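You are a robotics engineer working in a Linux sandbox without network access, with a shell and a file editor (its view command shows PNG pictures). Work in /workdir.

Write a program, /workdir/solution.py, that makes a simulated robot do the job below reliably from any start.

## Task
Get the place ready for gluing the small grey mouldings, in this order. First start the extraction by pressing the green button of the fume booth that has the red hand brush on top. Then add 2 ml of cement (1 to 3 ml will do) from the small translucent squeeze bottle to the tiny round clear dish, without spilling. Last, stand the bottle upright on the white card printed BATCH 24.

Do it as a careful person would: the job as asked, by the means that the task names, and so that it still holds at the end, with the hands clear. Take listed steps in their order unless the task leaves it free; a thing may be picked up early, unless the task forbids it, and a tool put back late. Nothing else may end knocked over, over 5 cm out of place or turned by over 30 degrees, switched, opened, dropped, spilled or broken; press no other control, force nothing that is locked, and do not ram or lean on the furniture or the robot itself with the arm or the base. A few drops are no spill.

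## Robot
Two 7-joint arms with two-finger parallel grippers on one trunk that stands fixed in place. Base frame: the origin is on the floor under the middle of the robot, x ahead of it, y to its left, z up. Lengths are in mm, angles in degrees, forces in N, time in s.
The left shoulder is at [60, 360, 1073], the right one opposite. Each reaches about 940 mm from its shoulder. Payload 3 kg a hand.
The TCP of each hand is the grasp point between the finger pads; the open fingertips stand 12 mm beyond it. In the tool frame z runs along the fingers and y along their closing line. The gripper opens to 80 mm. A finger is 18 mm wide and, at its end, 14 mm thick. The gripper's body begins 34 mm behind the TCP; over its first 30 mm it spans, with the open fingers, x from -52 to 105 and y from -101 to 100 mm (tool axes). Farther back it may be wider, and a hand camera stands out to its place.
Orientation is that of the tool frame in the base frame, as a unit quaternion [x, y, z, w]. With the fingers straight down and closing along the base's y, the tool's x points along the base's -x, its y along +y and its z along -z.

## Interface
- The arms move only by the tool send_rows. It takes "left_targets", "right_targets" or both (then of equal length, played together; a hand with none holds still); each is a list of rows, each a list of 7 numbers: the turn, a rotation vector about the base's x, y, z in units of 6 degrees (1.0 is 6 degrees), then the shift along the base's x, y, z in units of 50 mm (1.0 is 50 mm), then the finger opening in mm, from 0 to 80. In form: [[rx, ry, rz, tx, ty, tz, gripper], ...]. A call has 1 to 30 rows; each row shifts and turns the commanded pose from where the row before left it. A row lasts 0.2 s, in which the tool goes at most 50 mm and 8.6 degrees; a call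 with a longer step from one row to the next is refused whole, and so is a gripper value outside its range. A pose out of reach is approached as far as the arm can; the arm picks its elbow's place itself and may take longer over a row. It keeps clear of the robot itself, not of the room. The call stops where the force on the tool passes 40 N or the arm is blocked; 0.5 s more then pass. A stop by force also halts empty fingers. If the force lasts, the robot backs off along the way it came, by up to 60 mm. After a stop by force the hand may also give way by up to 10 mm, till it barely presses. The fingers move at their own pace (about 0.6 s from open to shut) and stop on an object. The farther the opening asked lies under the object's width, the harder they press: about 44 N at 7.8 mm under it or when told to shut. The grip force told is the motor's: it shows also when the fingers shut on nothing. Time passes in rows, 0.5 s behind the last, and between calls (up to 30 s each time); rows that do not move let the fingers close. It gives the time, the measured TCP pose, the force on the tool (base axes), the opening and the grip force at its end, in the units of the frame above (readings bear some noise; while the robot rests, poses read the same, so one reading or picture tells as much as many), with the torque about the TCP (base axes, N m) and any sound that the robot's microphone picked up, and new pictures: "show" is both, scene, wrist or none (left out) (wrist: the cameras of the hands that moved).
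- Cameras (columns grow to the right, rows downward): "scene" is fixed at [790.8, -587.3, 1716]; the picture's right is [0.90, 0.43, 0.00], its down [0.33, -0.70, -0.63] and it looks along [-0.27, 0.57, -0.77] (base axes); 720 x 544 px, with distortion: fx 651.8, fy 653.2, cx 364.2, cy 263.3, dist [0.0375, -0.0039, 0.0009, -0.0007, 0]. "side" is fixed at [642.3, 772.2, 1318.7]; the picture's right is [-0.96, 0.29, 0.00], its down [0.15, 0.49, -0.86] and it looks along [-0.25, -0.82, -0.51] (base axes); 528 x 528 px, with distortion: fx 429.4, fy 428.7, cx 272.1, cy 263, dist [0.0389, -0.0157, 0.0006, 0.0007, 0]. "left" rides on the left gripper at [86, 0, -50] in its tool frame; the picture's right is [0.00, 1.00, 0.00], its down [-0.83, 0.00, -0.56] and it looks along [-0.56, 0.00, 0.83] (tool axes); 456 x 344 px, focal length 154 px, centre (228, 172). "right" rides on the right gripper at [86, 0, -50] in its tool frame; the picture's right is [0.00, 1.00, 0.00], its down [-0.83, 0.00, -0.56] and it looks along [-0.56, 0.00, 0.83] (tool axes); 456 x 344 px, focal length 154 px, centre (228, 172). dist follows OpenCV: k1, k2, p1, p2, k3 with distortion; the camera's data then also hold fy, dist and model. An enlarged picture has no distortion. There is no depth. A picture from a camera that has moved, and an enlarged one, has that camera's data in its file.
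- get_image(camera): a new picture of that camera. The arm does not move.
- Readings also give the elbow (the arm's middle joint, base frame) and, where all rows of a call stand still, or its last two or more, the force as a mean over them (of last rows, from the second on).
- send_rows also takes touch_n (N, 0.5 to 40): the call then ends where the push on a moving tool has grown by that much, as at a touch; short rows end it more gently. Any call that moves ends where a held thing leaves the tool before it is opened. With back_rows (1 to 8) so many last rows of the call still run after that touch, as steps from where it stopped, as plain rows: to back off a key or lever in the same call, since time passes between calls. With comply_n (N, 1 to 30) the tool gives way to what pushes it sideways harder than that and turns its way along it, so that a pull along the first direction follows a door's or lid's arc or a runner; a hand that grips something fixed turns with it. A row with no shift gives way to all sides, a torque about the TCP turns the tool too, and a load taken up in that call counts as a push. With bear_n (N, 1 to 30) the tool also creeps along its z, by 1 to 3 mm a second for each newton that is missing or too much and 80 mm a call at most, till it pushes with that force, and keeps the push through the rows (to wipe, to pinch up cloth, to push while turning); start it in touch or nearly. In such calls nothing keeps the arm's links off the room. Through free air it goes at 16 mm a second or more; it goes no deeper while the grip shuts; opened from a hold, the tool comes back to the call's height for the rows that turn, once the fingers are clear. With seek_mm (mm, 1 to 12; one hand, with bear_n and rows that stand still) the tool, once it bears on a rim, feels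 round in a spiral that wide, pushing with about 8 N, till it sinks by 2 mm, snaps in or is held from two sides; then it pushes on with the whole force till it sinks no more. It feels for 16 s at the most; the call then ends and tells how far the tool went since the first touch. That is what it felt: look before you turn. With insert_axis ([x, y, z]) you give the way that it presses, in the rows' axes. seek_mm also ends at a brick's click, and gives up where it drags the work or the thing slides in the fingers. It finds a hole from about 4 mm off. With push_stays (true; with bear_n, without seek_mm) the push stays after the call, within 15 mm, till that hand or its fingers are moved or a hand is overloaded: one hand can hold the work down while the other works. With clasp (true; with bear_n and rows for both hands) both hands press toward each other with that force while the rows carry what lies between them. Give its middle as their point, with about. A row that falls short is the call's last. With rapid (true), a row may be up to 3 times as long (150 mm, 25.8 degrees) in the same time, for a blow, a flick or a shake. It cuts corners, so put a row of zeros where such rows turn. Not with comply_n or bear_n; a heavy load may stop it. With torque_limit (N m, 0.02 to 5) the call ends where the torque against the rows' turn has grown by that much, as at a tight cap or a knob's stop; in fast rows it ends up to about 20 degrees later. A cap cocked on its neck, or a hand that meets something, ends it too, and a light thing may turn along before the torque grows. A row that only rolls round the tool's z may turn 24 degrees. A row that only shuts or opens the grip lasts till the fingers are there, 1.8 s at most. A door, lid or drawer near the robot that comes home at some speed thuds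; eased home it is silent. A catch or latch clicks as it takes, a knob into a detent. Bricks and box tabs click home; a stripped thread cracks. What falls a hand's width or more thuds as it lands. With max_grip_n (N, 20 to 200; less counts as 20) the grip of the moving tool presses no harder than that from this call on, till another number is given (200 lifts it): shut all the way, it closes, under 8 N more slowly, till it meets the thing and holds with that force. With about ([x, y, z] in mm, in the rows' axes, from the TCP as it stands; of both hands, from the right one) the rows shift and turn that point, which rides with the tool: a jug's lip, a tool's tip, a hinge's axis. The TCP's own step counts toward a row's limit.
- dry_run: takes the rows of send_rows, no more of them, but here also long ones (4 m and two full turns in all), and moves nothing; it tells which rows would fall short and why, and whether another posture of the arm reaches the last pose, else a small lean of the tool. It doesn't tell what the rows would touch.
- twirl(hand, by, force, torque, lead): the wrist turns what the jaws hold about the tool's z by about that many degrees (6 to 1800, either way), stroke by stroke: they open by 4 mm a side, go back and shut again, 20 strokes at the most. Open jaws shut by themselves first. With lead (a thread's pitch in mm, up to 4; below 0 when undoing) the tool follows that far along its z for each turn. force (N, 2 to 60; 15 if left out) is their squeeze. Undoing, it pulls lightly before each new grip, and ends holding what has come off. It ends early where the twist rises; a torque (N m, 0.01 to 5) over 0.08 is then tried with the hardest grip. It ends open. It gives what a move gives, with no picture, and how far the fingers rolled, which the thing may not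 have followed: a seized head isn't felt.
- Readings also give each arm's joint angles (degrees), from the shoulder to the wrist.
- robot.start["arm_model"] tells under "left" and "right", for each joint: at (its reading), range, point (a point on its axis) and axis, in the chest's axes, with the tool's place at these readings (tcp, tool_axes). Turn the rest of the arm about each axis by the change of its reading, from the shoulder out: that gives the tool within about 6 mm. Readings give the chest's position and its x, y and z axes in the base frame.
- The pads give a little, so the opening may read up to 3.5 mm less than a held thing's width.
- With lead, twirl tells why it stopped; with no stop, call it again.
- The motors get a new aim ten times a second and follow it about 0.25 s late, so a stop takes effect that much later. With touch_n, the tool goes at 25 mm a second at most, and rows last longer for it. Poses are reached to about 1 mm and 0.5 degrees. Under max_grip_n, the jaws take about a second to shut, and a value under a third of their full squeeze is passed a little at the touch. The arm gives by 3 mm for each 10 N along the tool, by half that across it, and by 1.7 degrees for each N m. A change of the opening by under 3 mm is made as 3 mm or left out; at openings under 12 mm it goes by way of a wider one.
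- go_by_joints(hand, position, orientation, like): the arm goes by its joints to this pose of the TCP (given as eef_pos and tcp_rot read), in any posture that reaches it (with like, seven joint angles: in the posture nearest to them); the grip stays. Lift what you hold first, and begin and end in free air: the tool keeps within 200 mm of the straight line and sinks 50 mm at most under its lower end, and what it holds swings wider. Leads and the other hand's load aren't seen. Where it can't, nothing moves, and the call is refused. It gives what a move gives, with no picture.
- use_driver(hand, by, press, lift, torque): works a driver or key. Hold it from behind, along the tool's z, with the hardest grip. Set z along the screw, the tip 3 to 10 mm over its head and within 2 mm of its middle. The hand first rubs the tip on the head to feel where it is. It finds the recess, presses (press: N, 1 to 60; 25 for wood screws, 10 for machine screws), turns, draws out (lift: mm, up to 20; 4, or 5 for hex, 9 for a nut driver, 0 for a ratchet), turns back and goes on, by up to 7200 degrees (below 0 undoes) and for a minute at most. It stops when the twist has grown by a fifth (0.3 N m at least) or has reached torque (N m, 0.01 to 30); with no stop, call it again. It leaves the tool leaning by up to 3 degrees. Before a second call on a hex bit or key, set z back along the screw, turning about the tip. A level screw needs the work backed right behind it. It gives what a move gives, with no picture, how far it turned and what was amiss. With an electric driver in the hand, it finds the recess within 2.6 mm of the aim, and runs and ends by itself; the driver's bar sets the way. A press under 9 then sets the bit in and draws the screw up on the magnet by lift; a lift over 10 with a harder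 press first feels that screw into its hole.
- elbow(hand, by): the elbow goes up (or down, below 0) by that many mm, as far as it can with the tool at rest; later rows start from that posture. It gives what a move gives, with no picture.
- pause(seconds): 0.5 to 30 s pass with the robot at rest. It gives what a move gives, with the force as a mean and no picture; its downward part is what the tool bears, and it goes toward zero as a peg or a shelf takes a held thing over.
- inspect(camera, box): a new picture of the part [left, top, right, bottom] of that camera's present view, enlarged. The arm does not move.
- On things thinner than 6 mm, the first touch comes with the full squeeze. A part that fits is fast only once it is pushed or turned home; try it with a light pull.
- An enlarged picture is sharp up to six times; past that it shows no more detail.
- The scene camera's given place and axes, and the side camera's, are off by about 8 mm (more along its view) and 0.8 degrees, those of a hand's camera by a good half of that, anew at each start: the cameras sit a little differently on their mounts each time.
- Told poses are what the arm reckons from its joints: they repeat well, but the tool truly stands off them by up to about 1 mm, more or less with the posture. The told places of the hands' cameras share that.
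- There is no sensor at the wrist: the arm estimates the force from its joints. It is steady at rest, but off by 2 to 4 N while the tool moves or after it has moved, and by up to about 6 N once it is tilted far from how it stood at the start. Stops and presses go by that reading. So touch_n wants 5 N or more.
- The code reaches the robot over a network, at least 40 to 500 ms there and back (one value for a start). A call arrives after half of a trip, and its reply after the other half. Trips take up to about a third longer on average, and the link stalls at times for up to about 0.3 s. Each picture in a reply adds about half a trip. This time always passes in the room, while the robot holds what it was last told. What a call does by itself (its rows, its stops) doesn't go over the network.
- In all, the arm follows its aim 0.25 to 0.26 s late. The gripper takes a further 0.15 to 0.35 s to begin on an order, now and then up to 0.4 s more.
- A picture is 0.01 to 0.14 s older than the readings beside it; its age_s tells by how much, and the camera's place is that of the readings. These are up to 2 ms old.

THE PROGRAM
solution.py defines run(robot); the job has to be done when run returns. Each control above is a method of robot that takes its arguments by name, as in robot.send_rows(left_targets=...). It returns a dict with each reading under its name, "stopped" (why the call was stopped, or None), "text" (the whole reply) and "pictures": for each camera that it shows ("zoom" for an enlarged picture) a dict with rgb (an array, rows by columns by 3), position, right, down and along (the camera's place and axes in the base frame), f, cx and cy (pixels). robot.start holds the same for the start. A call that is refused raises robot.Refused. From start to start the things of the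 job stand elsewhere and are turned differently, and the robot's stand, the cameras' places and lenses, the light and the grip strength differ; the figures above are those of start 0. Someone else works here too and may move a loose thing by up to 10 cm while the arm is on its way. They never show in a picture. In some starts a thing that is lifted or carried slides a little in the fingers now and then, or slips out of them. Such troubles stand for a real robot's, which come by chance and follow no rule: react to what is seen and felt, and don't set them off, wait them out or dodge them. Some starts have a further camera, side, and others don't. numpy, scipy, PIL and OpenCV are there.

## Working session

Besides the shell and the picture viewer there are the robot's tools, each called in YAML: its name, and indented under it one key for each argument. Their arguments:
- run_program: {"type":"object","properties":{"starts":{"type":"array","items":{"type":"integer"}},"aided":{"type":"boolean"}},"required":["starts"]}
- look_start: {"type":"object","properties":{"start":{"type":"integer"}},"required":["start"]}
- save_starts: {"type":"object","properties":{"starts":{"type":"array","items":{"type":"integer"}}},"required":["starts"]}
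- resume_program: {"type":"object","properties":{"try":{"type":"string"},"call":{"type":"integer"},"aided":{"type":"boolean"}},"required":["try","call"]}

Start 0 reads:
time: 0.0
left_eef_pos: [453.8, 288.4, 1127.3]
left_tcp_rot: [0.001, 1.0, 0.001, 0.0]
left_force: [0.0, 0.0, 0.0]
left_torque: [0.0, 0.0, 0.0]
left_opening: 79.9
left_grip_force: 0.0
left_joint angles: [4.2, -28.3, 5.3, 138.5, 2.6, 69.7, 7.9]
left_elbow: [-18.0, 358.0, 1390.0]
right_eef_pos: [395.1, -613.1, 1033.8]
right_tcp_rot: [0.0, 1.0, 0.0, 0.0]
right_force: [0.0, 0.0, 0.0]
right_torque: [0.0, 0.0, 0.0]
right_opening: 79.9
right_grip_force: 0.1
right_joint angles: [-33.8, -19.5, -3.2, 145.3, -1.3, 54.2, -36.0]
right_elbow: [34.0, -348.0, 1398.0]
chest position: [-0.1, 0.0, 1073.0]
chest axes: [[1.0, 0.0, 0.0], [0.0, 1.0, 0.0], [0.0, 0.0, 1.0]]
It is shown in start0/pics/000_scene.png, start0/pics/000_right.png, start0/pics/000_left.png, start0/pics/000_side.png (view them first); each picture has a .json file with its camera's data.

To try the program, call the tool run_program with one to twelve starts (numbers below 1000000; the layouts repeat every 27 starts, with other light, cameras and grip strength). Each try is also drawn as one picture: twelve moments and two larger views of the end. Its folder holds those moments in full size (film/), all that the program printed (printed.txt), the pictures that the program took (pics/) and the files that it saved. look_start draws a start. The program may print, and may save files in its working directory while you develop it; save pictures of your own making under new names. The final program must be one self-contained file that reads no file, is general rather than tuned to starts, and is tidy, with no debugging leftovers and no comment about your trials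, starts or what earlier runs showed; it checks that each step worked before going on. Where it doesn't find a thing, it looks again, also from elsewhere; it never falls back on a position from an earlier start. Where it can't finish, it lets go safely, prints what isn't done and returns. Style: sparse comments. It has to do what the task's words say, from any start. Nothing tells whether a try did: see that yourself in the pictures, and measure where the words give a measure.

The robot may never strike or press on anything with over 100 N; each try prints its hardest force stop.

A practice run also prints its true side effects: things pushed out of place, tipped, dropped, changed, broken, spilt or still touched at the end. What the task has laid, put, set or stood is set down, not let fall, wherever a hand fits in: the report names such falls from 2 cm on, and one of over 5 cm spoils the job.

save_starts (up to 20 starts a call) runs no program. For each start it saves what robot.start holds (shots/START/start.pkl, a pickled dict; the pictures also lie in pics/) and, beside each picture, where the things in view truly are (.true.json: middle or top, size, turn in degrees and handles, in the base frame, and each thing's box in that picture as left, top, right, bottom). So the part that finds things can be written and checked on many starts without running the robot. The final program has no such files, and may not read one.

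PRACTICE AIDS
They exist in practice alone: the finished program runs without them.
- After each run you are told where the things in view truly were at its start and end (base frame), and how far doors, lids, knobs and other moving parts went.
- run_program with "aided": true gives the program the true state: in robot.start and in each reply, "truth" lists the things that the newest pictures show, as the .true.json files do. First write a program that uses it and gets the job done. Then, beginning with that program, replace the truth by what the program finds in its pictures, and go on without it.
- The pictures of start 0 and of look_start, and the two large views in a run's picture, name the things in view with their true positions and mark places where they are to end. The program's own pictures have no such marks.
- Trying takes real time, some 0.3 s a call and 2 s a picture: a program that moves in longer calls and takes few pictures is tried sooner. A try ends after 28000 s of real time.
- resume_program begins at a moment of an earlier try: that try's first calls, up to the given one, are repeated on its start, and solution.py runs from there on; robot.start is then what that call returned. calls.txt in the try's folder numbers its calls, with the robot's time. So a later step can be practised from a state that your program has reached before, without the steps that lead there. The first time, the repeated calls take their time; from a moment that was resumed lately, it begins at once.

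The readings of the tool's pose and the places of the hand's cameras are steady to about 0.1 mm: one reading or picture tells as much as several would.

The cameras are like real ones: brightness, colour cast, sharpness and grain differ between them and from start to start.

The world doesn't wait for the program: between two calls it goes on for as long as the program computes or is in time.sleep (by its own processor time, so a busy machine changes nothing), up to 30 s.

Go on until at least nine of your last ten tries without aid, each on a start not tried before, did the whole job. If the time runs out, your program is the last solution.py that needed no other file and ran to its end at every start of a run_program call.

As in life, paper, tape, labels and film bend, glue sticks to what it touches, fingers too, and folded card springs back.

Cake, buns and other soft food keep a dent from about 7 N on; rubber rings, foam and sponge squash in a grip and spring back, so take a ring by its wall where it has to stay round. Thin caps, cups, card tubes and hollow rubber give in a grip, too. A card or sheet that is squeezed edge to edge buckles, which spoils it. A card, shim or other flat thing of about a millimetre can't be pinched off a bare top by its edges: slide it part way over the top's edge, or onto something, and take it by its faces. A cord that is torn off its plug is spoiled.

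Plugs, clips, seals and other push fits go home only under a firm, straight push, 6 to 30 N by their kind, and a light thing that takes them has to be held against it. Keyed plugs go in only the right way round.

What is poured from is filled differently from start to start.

```bash
cd /workdir; ls -laR . | head -50; for f in start0/pics/*.json; do echo $f; cat $f; echo; done; nproc; free -g; python3 -V
```

```text
.:
total 16
drwxr-xr-x  4 agent agent 4096 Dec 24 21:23 .
drwxr-xr-x 22 root  root  4096 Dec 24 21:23 ..
drwxr-xr-x  2 agent agent 4096 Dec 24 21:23 pics
drwxr-xr-x  3 agent agent 4096 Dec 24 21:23 start0

./pics:
total 8
drwxr-xr-x 2 agent agent 4096 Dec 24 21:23 .
drwxr-xr-x 4 agent agent 4096 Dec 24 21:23 ..

./start0:
total 12
drwxr-xr-x 3 agent agent 4096 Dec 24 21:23 .
drwxr-xr-x 4 agent agent 4096 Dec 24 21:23 ..
drwxr-xr-x 2 agent agent 4096 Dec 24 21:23 pics

./start0/pics:
total 1472
drwxr-xr-x 2 agent agent   4096 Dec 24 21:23 .
drwxr-xr-x 3 agent agent   4096 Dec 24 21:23 ..
-rw-r--r-- 1 agent agent    195 Jan  1  1970 000_left.json
-rw-r--r-- 1 agent agent 228549 Jan  1  1970 000_left.png
-rw-r--r-- 1 agent agent    196 Jan  1  1970 000_right.json
-rw-r--r-- 1 agent agent 236139 Jan  1  1970 000_right.png
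-rw-r--r-- 1 agent agent    273 Jan  1  1970 000_scene.json
-rw-r--r-- 1 agent agent 614917 Jan  1  1970 000_scene.png
-rw-r--r-- 1 agent agent    274 Jan  1  1970 000_side.json
-rw-r--r-- 1 agent agent 396756 Jan  1  1970 000_side.png
start0/pics/000_left.json
{"position": [367.3, 288.2, 1178.2], "right": [0.0007, 1.0, -0.0002], "down": [0.8268, -0.0005, 0.5625], "along": [0.5625, -0.0005, -0.8268], "f": 154.5, "cx": 228.0, "cy": 172.0, "age_s": 0.035}
start0/pics/000_right.json
{"position": [308.5, -612.5, 1084.2], "right": [-0.0012, 1.0, -0.0015], "down": [0.8269, 0.0018, 0.5622], "along": [0.5622, -0.0005, -0.8269], "f": 154.5, "cx": 228.0, "cy": 172.0, "age_s": 0.047}
start0/pics/000_scene.json
{"position": [790.8, -587.3, 1716.0], "right": [0.9019, 0.432, 0.0], "down": [0.3338, -0.6969, -0.6348], "along": [-0.2742, 0.5725, -0.7727], "f": 651.8, "cx": 364.2, "cy": 263.3, "fy": 653.2, "dist": [0.0375, -0.0039, 0.0009, -0.0007, 0], "model": "radial", "age_s": 0.07}
start0/pics/000_side.json
{"position": [642.3, 772.2, 1318.7], "right": [-0.9581, 0.2866, 0.0], "down": [0.1466, 0.4903, -0.8592], "along": [-0.2462, -0.8231, -0.5117], "f": 429.4, "cx": 272.1, "cy": 263.0, "fy": 428.7, "dist": [0.0389, -0.0157, 0.0006, 0.0007, 0], "model": "radial", "age_s": 0.113}
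2
               total        used        free      shared  buff/cache   available
Mem:               3           0           3           0           0           3
Swap:              0           0           0
Python 3.13.15
```

View /workdir/start0/pics/000_scene.png

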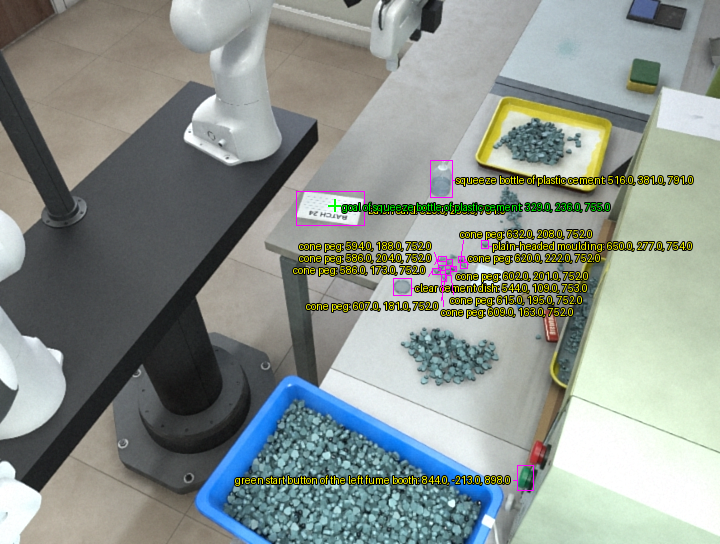

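View /workdir/start0/pics/000_right.png

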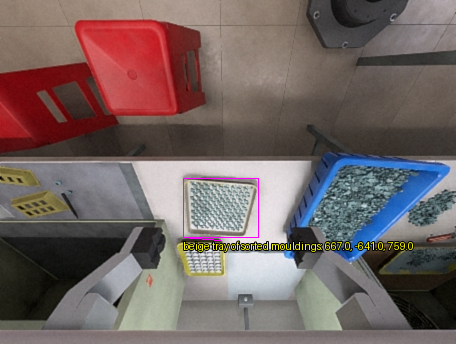

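View /workdir/start0/pics/000_left.png

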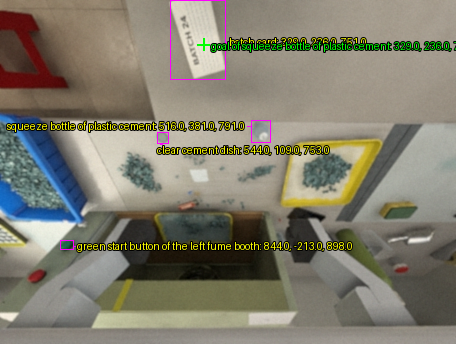

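View /workdir/start0/pics/000_side.png

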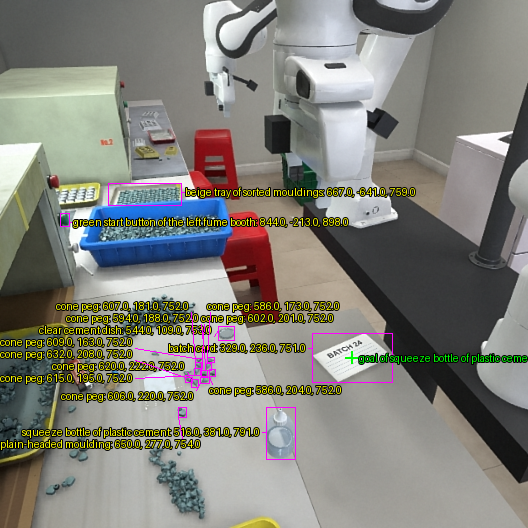

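save_starts:
  starts: [0,1,2,3,4,5,6,7,8,9,10,11,12,13,14,15,16,17,18,19]

```text
shots/0: start.pkl, pics/000_scene.true.json, pics/000_right.true.json, pics/000_left.true.json, pics/000_side.true.json
shots/1: start.pkl, pics/000_scene.true.json, pics/000_right.true.json, pics/000_left.true.json, pics/000_side.true.json
shots/2: start.pkl, pics/000_scene.true.json, pics/000_right.true.json, pics/000_left.true.json, pics/000_side.true.json
shots/3: start.pkl, pics/000_scene.true.json, pics/000_right.true.json, pics/000_left.true.json, pics/000_side.true.json
shots/4: start.pkl, pics/000_scene.true.json, pics/000_right.true.json, pics/000_left.true.json, pics/000_side.true.json
shots/5: start.pkl, pics/000_scene.true.json, pics/000_right.true.json, pics/000_left.true.json, pics/000_side.true.json
shots/6: start.pkl, pics/000_scene.true.json, pics/000_right.true.json, pics/000_left.true.json, pics/000_side.true.json
shots/7: start.pkl, pics/000_scene.true.json, pics/000_right.true.json, pics/000_left.true.json, pics/000_side.true.json
shots/8: start.pkl, pics/000_scene.true.json, pics/000_right.true.json, pics/000_left.true.json, pics/000_side.true.json
shots/9: start.pkl, pics/000_scene.true.json, pics/000_right.true.json, pics/000_left.true.json, pics/000_side.true.json
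shots/10: start.pkl, pics/000_scene.true.json, pics/000_right.true.json, pics/000_left.true.json, pics/000_side.true.json
shots/11: start.pkl, pics/000_scene.true.json, pics/000_right.true.json, pics/000_left.true.json, pics/000_side.true.json
shots/12: start.pkl, pics/000_scene.true.json, pics/000_right.true.json, pics/000_left.true.json, pics/000_side.true.json
shots/13: start.pkl, pics/000_scene.true.json, pics/000_right.true.json, pics/000_left.true.json, pics/000_side.true.json
shots/14: start.pkl, pics/000_scene.true.json, pics/000_right.true.json, pics/000_left.true.json, pics/000_side.true.json
shots/15: start.pkl, pics/000_scene.true.json, pics/000_right.true.json, pics/000_left.true.json, pics/000_side.true.json
shots/16: start.pkl, pics/000_scene.true.json, pics/000_right.true.json, pics/000_left.true.json, pics/000_side.true.json
shots/17: start.pkl, pics/000_scene.true.json, pics/000_right.true.json, pics/000_left.true.json, pics/000_side.true.json
shots/18: start.pkl, pics/000_scene.true.json, pics/000_right.true.json, pics/000_left.true.json, pics/000_side.true.json
shots/19: start.pkl, pics/000_scene.true.json, pics/000_right.true.json, pics/000_left.true.json, pics/000_side.true.json
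```

look_start:
  start: 1

```text
time: 0.0
left_eef_pos: [489.2, 289.1, 1087.3]
left_tcp_rot: [0.0, 1.0, 0.0, 0.0]
left_force: [0.0, 0.0, 0.0]
left_torque: [0.0, 0.0, 0.0]
left_opening: 79.9
left_grip_force: 0.0
left_joint angles: [3.5, -20.4, 5.4, 137.7, 2.1, 62.6, 7.7]
left_elbow: [27.1, 354.0, 1398.0]
right_eef_pos: [595.3, -211.1, 1089.2]
right_tcp_rot: [0.0, 1.0, 0.0, 0.0]
right_force: [0.0, 0.0, 0.0]
right_torque: [0.0, 0.0, 0.0]
right_opening: 79.9
right_grip_force: 0.1
right_joint angles: [11.1, 0.6, 4.4, 115.0, 0.0, 64.4, 15.6]
right_elbow: [143.0, -336.9, 1387.9]
chest position: [0.1, 0.1, 1072.8]
chest axes: [[1.0, -0.0002, 0.0], [0.0002, 1.0, 0.0], [0.0, 0.0, 1.0]]
pictures: runs/002_start1/pics/000_scene.png, runs/002_start1/pics/000_right.png, runs/002_start1/pics/000_left.png, runs/002_start1/pics/000_side.png
```

save_starts:
  starts: [20,21,22,23,24,25,26,27,28,29,30,31,32,33,34,35,36,37,38,39]

```text
shots/20: start.pkl, pics/000_scene.true.json, pics/000_right.true.json, pics/000_left.true.json, pics/000_side.true.json
shots/21: start.pkl, pics/000_scene.true.json, pics/000_right.true.json, pics/000_left.true.json, pics/000_side.true.json
shots/22: start.pkl, pics/000_scene.true.json, pics/000_right.true.json, pics/000_left.true.json, pics/000_side.true.json
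shots/23: start.pkl, pics/000_scene.true.json, pics/000_right.true.json, pics/000_left.true.json, pics/000_side.true.json
shots/24: start.pkl, pics/000_scene.true.json, pics/000_right.true.json, pics/000_left.true.json, pics/000_side.true.json
shots/25: start.pkl, pics/000_scene.true.json, pics/000_right.true.json, pics/000_left.true.json, pics/000_side.true.json
shots/26: start.pkl, pics/000_scene.true.json, pics/000_right.true.json, pics/000_left.true.json, pics/000_side.true.json
shots/27: start.pkl, pics/000_scene.true.json, pics/000_right.true.json, pics/000_left.true.json, pics/000_side.true.json
shots/28: start.pkl, pics/000_scene.true.json, pics/000_right.true.json, pics/000_left.true.json, pics/000_side.true.json
shots/29: start.pkl, pics/000_scene.true.json, pics/000_right.true.json, pics/000_left.true.json, pics/000_side.true.json
shots/30: start.pkl, pics/000_scene.true.json, pics/000_right.true.json, pics/000_left.true.json, pics/000_side.true.json
shots/31: start.pkl, pics/000_scene.true.json, pics/000_right.true.json, pics/000_left.true.json, pics/000_side.true.json
shots/32: start.pkl, pics/000_scene.true.json, pics/000_right.true.json, pics/000_left.true.json, pics/000_side.true.json
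shots/33: start.pkl, pics/000_scene.true.json, pics/000_right.true.json, pics/000_left.true.json, pics/000_side.true.json
shots/34: start.pkl, pics/000_scene.true.json, pics/000_right.true.json, pics/000_left.true.json, pics/000_side.true.json
shots/35: start.pkl, pics/000_scene.true.json, pics/000_right.true.json, pics/000_left.true.json, pics/000_side.true.json
shots/36: start.pkl, pics/000_scene.true.json, pics/000_right.true.json, pics/000_left.true.json, pics/000_side.true.json
shots/37: start.pkl, pics/000_scene.true.json, pics/000_right.true.json, pics/000_left.true.json, pics/000_side.true.json
shots/38: start.pkl, pics/000_scene.true.json, pics/000_right.true.json, pics/000_left.true.json, pics/000_side.true.json
shots/39: start.pkl, pics/000_scene.true.json, pics/000_right.true.json, pics/000_left.true.json, pics/000_side.true.json
```

```bash
cd /workdir; ls shots/0 shots/0/pics; for f in shots/0/pics/*.true.json; do echo $f; cat $f; echo; done; python3 -c "
import pickle
d=pickle.load(open('shots/0/start.pkl','rb'))
for k,v in d.items():
    if k=='pictures':
        for c,p in v.items(): print(c,{a:(b if a!='rgb' else b.shape) for a,b in p.items()})
    else: print(k,repr(v))
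"; pip list 2>/dev/null
```

```text
shots/0:
pics
start.pkl

shots/0/pics:
000_left.json
000_left.png
000_left.true.json
000_right.json
000_right.png
000_right.true.json
000_scene.json
000_scene.png
000_scene.true.json
000_side.json
000_side.png
000_side.true.json
shots/0/pics/000_left.true.json
{"time_s": 0.0, "things": [{"name": "green start button of the left fume booth", "centre": [844.0, -213.0, 898.0], "handles": [[836.0, -213.0, 898.0]], "moves": "slides", "axis": [1.0, 0.0, 0.0], "now": -0.0, "shut_open": [0.0, 4.0], "box": [60, 240, 73, 249]}, {"name": "squeeze bottle of plastic cement", "centre": [516.0, 381.0, 791.0], "size": [42.0, 42.0, 83.0], "yaw": 38.0, "tilt": 0, "foot_top_z": [750.0, 833.0], "box": [251, 120, 270, 142]}, {"name": "clear cement dish", "centre": [544.0, 109.0, 753.0], "size": [34.0, 34.0, 7.0], "yaw": -112.0, "tilt": 0, "foot_top_z": [750.0, 757.0], "box": [157, 132, 168, 143]}, {"name": "batch card", "centre": [329.0, 236.0, 751.0], "size": [127.0, 76.0, 2.0], "yaw": -166.0, "tilt": 0, "foot_top_z": [750.0, 752.0], "box": [170, 0, 225, 79]}, {"name": "beige tray of sorted mouldings", "centre": [667.0, -641.0, 759.0], "size": [200.0, 230.0, 18.0], "yaw": -96.0, "tilt": 0, "foot_top_z": [750.0, 768.0]}, {"name": "cone peg", "centre": [586.0, 204.0, 752.0], "size": [11.0, 6.0, 13.0], "yaw": 150.0, "tilt": 82, "foot_top_z": [748.0, 756.0]}, {"name": "cone peg", "centre": [606.0, 220.0, 752.0], "size": [11.0, 6.0, 13.0], "yaw": -70.0, "tilt": 82, "foot_top_z": [748.0, 756.0]}, {"name": "cone peg", "centre": [602.0, 201.0, 752.0], "size": [11.0, 6.0, 13.0], "yaw": 160.0, "tilt": 82, "foot_top_z": [748.0, 756.0]}, {"name": "cone peg", "centre": [594.0, 188.0, 752.0], "size": [11.0, 6.0, 13.0], "yaw": -30.0, "tilt": 82, "foot_top_z": [748.0, 756.0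]}, {"name": "cone peg", "centre": [586.0, 173.0, 752.0], "size": [11.0, 6.0, 13.0], "yaw": 70.0, "tilt": 82, "foot_top_z": [748.0, 756.0]}, {"name": "cone peg", "centre": [620.0, 222.0, 752.0], "size": [11.0, 6.0, 13.0], "yaw": 10.0, "tilt": 82, "foot_top_z": [748.0, 756.0]}, {"name": "cone peg", "centre": [615.0, 195.0, 752.0], "size": [11.0, 6.0, 13.0], "yaw": -10.0, "tilt": 82, "foot_top_z": [748.0, 756.0]}, {"name": "cone peg", "centre": [607.0, 181.0, 752.0], "size": [11.0, 6.0, 13.0], "yaw": 25.0, "tilt": 82, "foot_top_z": [748.0, 756.0]}, {"name": "cone peg", "centre": [632.0, 208.0, 752.0], "size": [11.0, 6.0, 13.0], "yaw": -120.0, "tilt": 82, "foot_top_z": [748.0, 756.0]}, {"name": "plain-headed moulding", "centre": [650.0, 277.0, 754.0], "size": [18.0, 13.0, 7.0], "yaw": -65.0, "tilt": 0, "foot_top_z": [750.0, 757.0]}, {"name": "cone peg", "centre": [609.0, 163.0, 752.0], "size": [11.0, 6.0, 13.0], "yaw": -140.0, "tilt": 82, "foot_top_z": [748.0, 756.0]}]}
shots/0/pics/000_right.true.json
{"time_s": 0.0, "things": [{"name": "green start button of the left fume booth", "centre": [844.0, -213.0, 898.0], "handles": [[836.0, -213.0, 898.0]], "moves": "slides", "axis": [1.0, 0.0, 0.0], "now": -0.0, "shut_open": [0.0, 4.0]}, {"name": "squeeze bottle of plastic cement", "centre": [516.0, 381.0, 791.0], "size": [42.0, 42.0, 83.0], "yaw": 38.0, "tilt": 0, "foot_top_z": [750.0, 833.0]}, {"name": "clear cement dish", "centre": [544.0, 109.0, 753.0], "size": [34.0, 34.0, 7.0], "yaw": -112.0, "tilt": 0, "foot_top_z": [750.0, 757.0]}, {"name": "batch card", "centre": [329.0, 236.0, 751.0], "size": [127.0, 76.0, 2.0], "yaw": -166.0, "tilt": 0, "foot_top_z": [750.0, 752.0]}, {"name": "beige tray of sorted mouldings", "centre": [667.0, -641.0, 759.0], "size": [200.0, 230.0, 18.0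], "yaw": -96.0, "tilt": 0, "foot_top_z": [750.0, 768.0], "box": [183, 178, 258, 237]}, {"name": "cone peg", "centre": [586.0, 204.0, 752.0], "size": [11.0, 6.0, 13.0], "yaw": 150.0, "tilt": 82, "foot_top_z": [748.0, 756.0]}, {"name": "cone peg", "centre": [606.0, 220.0, 752.0], "size": [11.0, 6.0, 13.0], "yaw": -70.0, "tilt": 82, "foot_top_z": [748.0, 756.0]}, {"name": "cone peg", "centre": [602.0, 201.0, 752.0], "size": [11.0, 6.0, 13.0], "yaw": 160.0, "tilt": 82, "foot_top_z": [748.0, 756.0]}, {"name": "cone peg", "centre": [594.0, 188.0, 752.0], "size": [11.0, 6.0, 13.0], "yaw": -30.0, "tilt": 82, "foot_top_z": [748.0, 756.0]}, {"name": "cone peg", "centre": [586.0, 173.0, 752.0], "size": [11.0, 6.0, 13.0], "yaw": 70.0, "tilt": 82, "foot_top_z": [748.0, 756.0]}, {"name": "cone peg", "centre": [620.0, 222.0, 752.0], "size": [11.0, 6.0, 13.0], "yaw": 10.0, "tilt": 82, "foot_top_z": [748.0, 756.0]}, {"name": "cone peg", "centre": [615.0, 195.0, 752.0], "size": [11.0, 6.0, 13.0], "yaw": -10.0, "tilt": 82, "foot_top_z": [748.0, 756.0]}, {"name": "cone peg", "centre": [607.0, 181.0, 752.0], "size": [11.0, 6.0, 13.0], "yaw": 25.0, "tilt": 82, "foot_top_z": [748.0, 756.0]}, {"name": "cone peg", "centre": [632.0, 208.0, 752.0], "size": [11.0, 6.0, 13.0], "yaw": -120.0, "tilt": 82, "foot_top_z": [748.0, 756.0]}, {"name": "plain-headed moulding", "centre": [650.0, 277.0, 754.0], "size": [18.0, 13.0, 7.0], "yaw": -65.0, "tilt": 0, "foot_top_z": [750.0, 757.0]}, {"name": "cone peg", "centre": [609.0, 163.0, 752.0], "size": [11.0, 6.0, 13.0], "yaw": -140.0, "tilt": 82, "foot_top_z": [748.0, 756.0]}]}
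shots/0/pics/000_scene.true.json
{"time_s": 0.0, "things": [{"name": "green start button of the left fume booth", "centre": [844.0, -213.0, 898.0], "handles": [[836.0, -213.0, 898.0]], "moves": "slides", "axis": [1.0, 0.0, 0.0], "now": -0.0, "shut_open": [0.0, 4.0], "box": [517, 465, 533, 490]}, {"name": "squeeze bottle of plastic cement", "centre": [516.0, 381.0, 791.0], "size": [42.0, 42.0, 83.0], "yaw": 38.0, "tilt": 0, "foot_top_z": [750.0, 833.0], "box": [430, 160, 452, 197]}, {"name": "clear cement dish", "centre": [544.0, 109.0, 753.0], "size": [34.0, 34.0, 7.0], "yaw": -112.0, "tilt": 0, "foot_top_z": [750.0, 757.0], "box": [393, 278, 411, 295]}, {"name": "batch card", "centre": [329.0, 236.0, 751.0], "size": [127.0, 76.0, 2.0], "yaw": -166.0, "tilt": 0, "foot_top_z": [750.0, 752.0], "box": [296, 191, 364, 225]}, {"name": "beige tray of sorted mouldings", "centre": [667.0, -641.0, 759.0], "size": [200.0, 230.0, 18.0], "yaw": -96.0, "tilt": 0, "foot_top_z": [750.0, 768.0]}, {"name": "cone peg", "centre": [586.0, 204.0, 752.0], "size": [11.0, 6.0, 13.0], "yaw": 150.0, "tilt": 82, "foot_top_z": [748.0, 756.0], "box": [438, 256, 446, 261]}, {"name": "cone peg", "centre": [606.0, 220.0, 752.0], "size": [11.0, 6.0, 13.0], "yaw": -70.0, "tilt": 82, "foot_top_z": [748.0, 756.0]}, {"name": "cone peg", "centre": [602.0, 201.0, 752.0], "size": [11.0, 6.0, 13.0], "yaw": 160.0, "tilt": 82, "foot_top_z": [748.0, 756.0], "box": [446, 259, 452, 265]}, {"name": "cone peg", "centre": [594.0, 188.0, 752.0], "size": [11.0, 6.0, 13.0], "yaw": -30.0, "tilt": 82, "foot_top_z": [748.0, 756.0], "box": [438, 265, 445, 270]}, {"name": "cone peg", "centre": [586.0, 173.0, 752.0], "size": [11.0, 6.0, 13.0], "yaw": 70.0, "tilt": 82, "foot_top_z": [748.0, 756.0], "box": [432, 268, 440, 274]},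 {"name": "cone peg", "centre": [620.0, 222.0, 752.0], "size": [11.0, 6.0, 13.0], "yaw": 10.0, "tilt": 82, "foot_top_z": [748.0, 756.0], "box": [458, 256, 464, 262]}, {"name": "cone peg", "centre": [615.0, 195.0, 752.0], "size": [11.0, 6.0, 13.0], "yaw": -10.0, "tilt": 82, "foot_top_z": [748.0, 756.0], "box": [450, 266, 456, 271]}, {"name": "cone peg", "centre": [607.0, 181.0, 752.0], "size": [11.0, 6.0, 13.0], "yaw": 25.0, "tilt": 82, "foot_top_z": [748.0, 756.0], "box": [445, 269, 450, 275]}, {"name": "cone peg", "centre": [632.0, 208.0, 752.0], "size": [11.0, 6.0, 13.0], "yaw": -120.0, "tilt": 82, "foot_top_z": [748.0, 756.0], "box": [460, 262, 467, 268]}, {"name": "plain-headed moulding", "centre": [650.0, 277.0, 754.0], "size": [18.0, 13.0, 7.0], "yaw": -65.0, "tilt": 0, "foot_top_z": [750.0, 757.0], "box": [481, 240, 488, 248]}, {"name": "cone peg", "centre": [609.0, 163.0, 752.0], "size": [11.0, 6.0, 13.0], "yaw": -140.0, "tilt": 82, "foot_top_z": [748.0, 756.0], "box": [441, 274, 446, 281]}]}
shots/0/pics/000_side.true.json
{"time_s": 0.0, "things": [{"name": "green start button of the left fume booth", "centre": [844.0, -213.0, 898.0], "handles": [[836.0, -213.0, 898.0]], "moves": "slides", "axis": [1.0, 0.0, 0.0], "now": -0.0, "shut_open": [0.0, 4.0], "box": [60, 213, 69, 226]}, {"name": "squeeze bottle of plastic cement", "centre": [516.0, 381.0, 791.0], "size": [42.0, 42.0, 83.0], "yaw": 38.0, "tilt": 0, "foot_top_z": [750.0, 833.0], "box": [266, 407, 295, 459]}, {"name": "clear cement dish", "centre": [544.0, 109.0, 753.0], "size": [34.0, 34.0, 7.0], "yaw": -112.0, "tilt": 0, "foot_top_z": [750.0, 757.0], "box": [218, 326, 234, 340]}, {"name": "batch card", "centre": [329.0, 236.0, 751.0], "size": [127.0, 76.0, 2.0], "yaw": -166.0, "tilt": 0, "foot_top_z": [750.0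, 752.0], "box": [312, 333, 392, 382]}, {"name": "beige tray of sorted mouldings", "centre": [667.0, -641.0, 759.0], "size": [200.0, 230.0, 18.0], "yaw": -96.0, "tilt": 0, "foot_top_z": [750.0, 768.0], "box": [108, 183, 181, 205]}, {"name": "cone peg", "centre": [586.0, 204.0, 752.0], "size": [11.0, 6.0, 13.0], "yaw": 150.0, "tilt": 82, "foot_top_z": [748.0, 756.0], "box": [209, 369, 215, 376]}, {"name": "cone peg", "centre": [606.0, 220.0, 752.0], "size": [11.0, 6.0, 13.0], "yaw": -70.0, "tilt": 82, "foot_top_z": [748.0, 756.0], "box": [200, 377, 209, 383]}, {"name": "cone peg", "centre": [602.0, 201.0, 752.0], "size": [11.0, 6.0, 13.0], "yaw": 160.0, "tilt": 82, "foot_top_z": [748.0, 756.0], "box": [201, 370, 207, 376]}, {"name": "cone peg", "centre": [594.0, 188.0, 752.0], "size": [11.0, 6.0, 13.0], "yaw": -30.0, "tilt": 82, "foot_top_z": [748.0, 756.0], "box": [205, 363, 211, 370]}, {"name": "cone peg", "centre": [586.0, 173.0, 752.0], "size": [11.0, 6.0, 13.0], "yaw": 70.0, "tilt": 82, "foot_top_z": [748.0, 756.0], "box": [207, 357, 214, 362]}, {"name": "cone peg", "centre": [620.0, 222.0, 752.0], "size": [11.0, 6.0, 13.0], "yaw": 10.0, "tilt": 82, "foot_top_z": [748.0, 756.0], "box": [191, 379, 198, 387]}, {"name": "cone peg", "centre": [615.0, 195.0, 752.0], "size": [11.0, 6.0, 13.0], "yaw": -10.0, "tilt": 82, "foot_top_z": [748.0, 756.0], "box": [194, 368, 200, 375]}, {"name": "cone peg", "centre": [607.0, 181.0, 752.0], "size": [11.0, 6.0, 13.0], "yaw": 25.0, "tilt": 82, "foot_top_z": [748.0, 756.0], "box": [195, 362, 202, 368]}, {"name": "cone peg", "centre": [632.0, 208.0, 752.0], "size": [11.0, 6.0, 13.0], "yaw": -120.0, "tilt": 82, "foot_top_z": [748.0, 756.0], "box": [185, 377, 192, 382]}, {"name": "plain-headed moulding", "centre": [650.0, 277.0, 754.0], "size":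 [18.0, 13.0, 7.0], "yaw": -65.0, "tilt": 0, "foot_top_z": [750.0, 757.0], "box": [178, 407, 186, 417]}, {"name": "cone peg", "centre": [609.0, 163.0, 752.0], "size": [11.0, 6.0, 13.0], "yaw": -140.0, "tilt": 82, "foot_top_z": [748.0, 756.0], "box": [195, 358, 202, 362]}]}
stopped None
text 'time: 0.0\nleft_eef_pos: [453.8, 288.4, 1127.3]\nleft_tcp_rot: [0.001, 1.0, 0.001, 0.0]\nleft_force: [0.0, 0.0, 0.0]\nleft_torque: [0.0, 0.0, 0.0]\nleft_opening: 79.9\nleft_grip_force: 0.0\nleft_joint angles: [4.2, -28.3, 5.3, 138.5, 2.6, 69.7, 7.9]\nleft_elbow: [-18.0, 358.0, 1390.0]\nright_eef_pos: [395.1, -613.1, 1033.8]\nright_tcp_rot: [0.0, 1.0, 0.0, 0.0]\nright_force: [0.0, 0.0, 0.0]\nright_torque: [0.0, 0.0, 0.0]\nright_opening: 79.9\nright_grip_force: 0.1\nright_joint angles: [-33.8, -19.5, -3.2, 145.3, -1.3, 54.2, -36.0]\nright_elbow: [34.0, -348.0, 1398.0]\nchest position: [-0.1, 0.0, 1073.0]\nchest axes: [[1.0, 0.0, 0.0], [0.0, 1.0, 0.0], [0.0, 0.0, 1.0]]'
time 0.0
left_eef_pos [453.8, 288.4, 1127.3]
left_tcp_rot [0.001, 1.0, 0.001, 0.0]
left_force [0.0, 0.0, 0.0]
left_torque [0.0, 0.0, 0.0]
left_opening 79.9
left_grip_force 0.0
left_joint angles [4.2, -28.3, 5.3, 138.5, 2.6, 69.7, 7.9]
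left_elbow [-18.0, 358.0, 1390.0]
right_eef_pos [395.1, -613.1, 1033.8]
right_tcp_rot [0.0, 1.0, 0.0, 0.0]
right_force [0.0, 0.0, 0.0]
right_torque [0.0, 0.0, 0.0]
right_opening 79.9
right_grip_force 0.1
right_joint angles [-33.8, -19.5, -3.2, 145.3, -1.3, 54.2, -36.0]
right_elbow [34.0, -348.0, 1398.0]
chest position [-0.1, 0.0, 1073.0]
chest axes [[1.0, 0.0, 0.0], [0.0, 1.0, 0.0], [0.0, 0.0, 1.0]]
scene {'position': array([ 790.8, -587.3, 1716. ]), 'right': array([0.9019, 0.432 , 0.    ]), 'down': array([ 0.3338, -0.6969, -0.6348]), 'along': array([-0.2742,  0.5725, -0.7727]), 'f': 651.8, 'cx': 364.2, 'cy': 263.3, 'fy': 653.2, 'dist': array([ 0.0375, -0.0039,  0.0009, -0.0007,  0.    ]), 'model': 'radial', 'age_s': 0.07, 'rgb': (544, 720, 3)}
right {'position': array([ 308.5, -612.5, 1084.2]), 'right': array([-0.0012,  1.    , -0.0015]), 'down': array([0.8269, 0.0018, 0.5622]), 'along': array([ 5.622e-01, -5.000e-04, -8.269e-01]), 'f': 154.5, 'cx': 228.0, 'cy': 172.0, 'age_s': 0.047, 'rgb': (344, 456, 3)}
left {'position': array([ 367.3,  288.2, 1178.2]), 'right': array([ 7.e-04,  1.e+00, -2.e-04]), 'down': array([ 8.268e-01, -5.000e-04,  5.625e-01]), 'along': array([ 5.625e-01, -5.000e-04, -8.268e-01]), 'f': 154.5, 'cx': 228.0, 'cy': 172.0, 'age_s': 0.035, 'rgb': (344, 456, 3)}
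side {'position': array([ 642.3,  772.2, 1318.7]), 'right': array([-0.9581,  0.2866,  0.    ]), 'down': array([ 0.1466,  0.4903, -0.8592]), 'along': array([-0.2462, -0.8231, -0.5117]), 'f': 429.4, 'cx': 272.1, 'cy': 263.0, 'fy': 428.7, 'dist': array([ 0.0389, -0.0157,  0.0006,  0.0007,  0.    ]), 'model': 'radial', 'age_s': 0.113, 'rgb': (528, 528, 3)}
arm_model {'left': {'at': [4.23, -28.28, 5.33, 138.5, 2.61, 69.68, 7.9], 'range': [[-164.0, 164.0], [-99.0, 99.0], [-164.0, 164.0], [6.0, 174.0], [-164.0, 164.0], [-33.0, 179.0], [-209.0, 119.0]], 'point': [[60.0, 360.0, 0.0], [60.0, 360.0, 0.0], [-89.3, 371.1, 278.3], [-17.7, 358.1, 317.2], [366.7, 300.2, 261.3], [366.7, 300.2, 261.3], [453.9, 288.0, 154.3]], 'axis': [[0.0, 0.0, -1.0], [0.0738, 0.9973, 0.0], [0.4725, -0.035, -0.8806], [0.1551, 0.9869, 0.044], [-0.9288, 0.1305, 0.3469], [0.1396, 0.9902, 0.0013], [-0.0006, -0.0012, 1.0]], 'slides': [False, False, False, False, False, False, False], 'tcp': [453.9, 288.1, 54.3], 'tool_axes': [[-1.0, 0.0021, -0.0005], [0.0021, 1.0, 0.0012], [0.0006, 0.0012, -1.0]]}, 'right': {'at': [-33.77, -19.55, -3.19, 145.32, -1.33, 54.2, -36.0], 'range': [[-164.0, 164.0], [-99.0, 99.0], [-164.0, 164.0], [6.0, 174.0], [-164.0, 164.0], [-33.0, 179.0], [-209.0, 119.0]], 'point': [[60.0, -360.0, 0.0], [60.0, -360.0, 0.0], [-27.9, -301.2, 297.8], [34.1, -348.2, 325.3], [324.0, -561.2, 167.7], [324.0, -561.2, 167.7], [395.2, -612.9, 60.7]], 'axis': [[0.0, 0.0, 1.0], [0.5558, 0.8313, 0.0], [-0.2782, 0.186, 0.9424], [0.5986, 0.8009, 0.0186], [0.6562, -0.4768, -0.5849], [0.5878, 0.809, -0.0001], [0.0, -0.0002, -1.0]], 'slides': [False, False, False, False, False, False, False], 'tcp': [395.2, -613.0, -39.3], 'tool_axes': [[-1.0, 0.0, 0.0], [0.0, 1.0, -0.0002], [0.0, -0.0002, -1.0]]}}
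```

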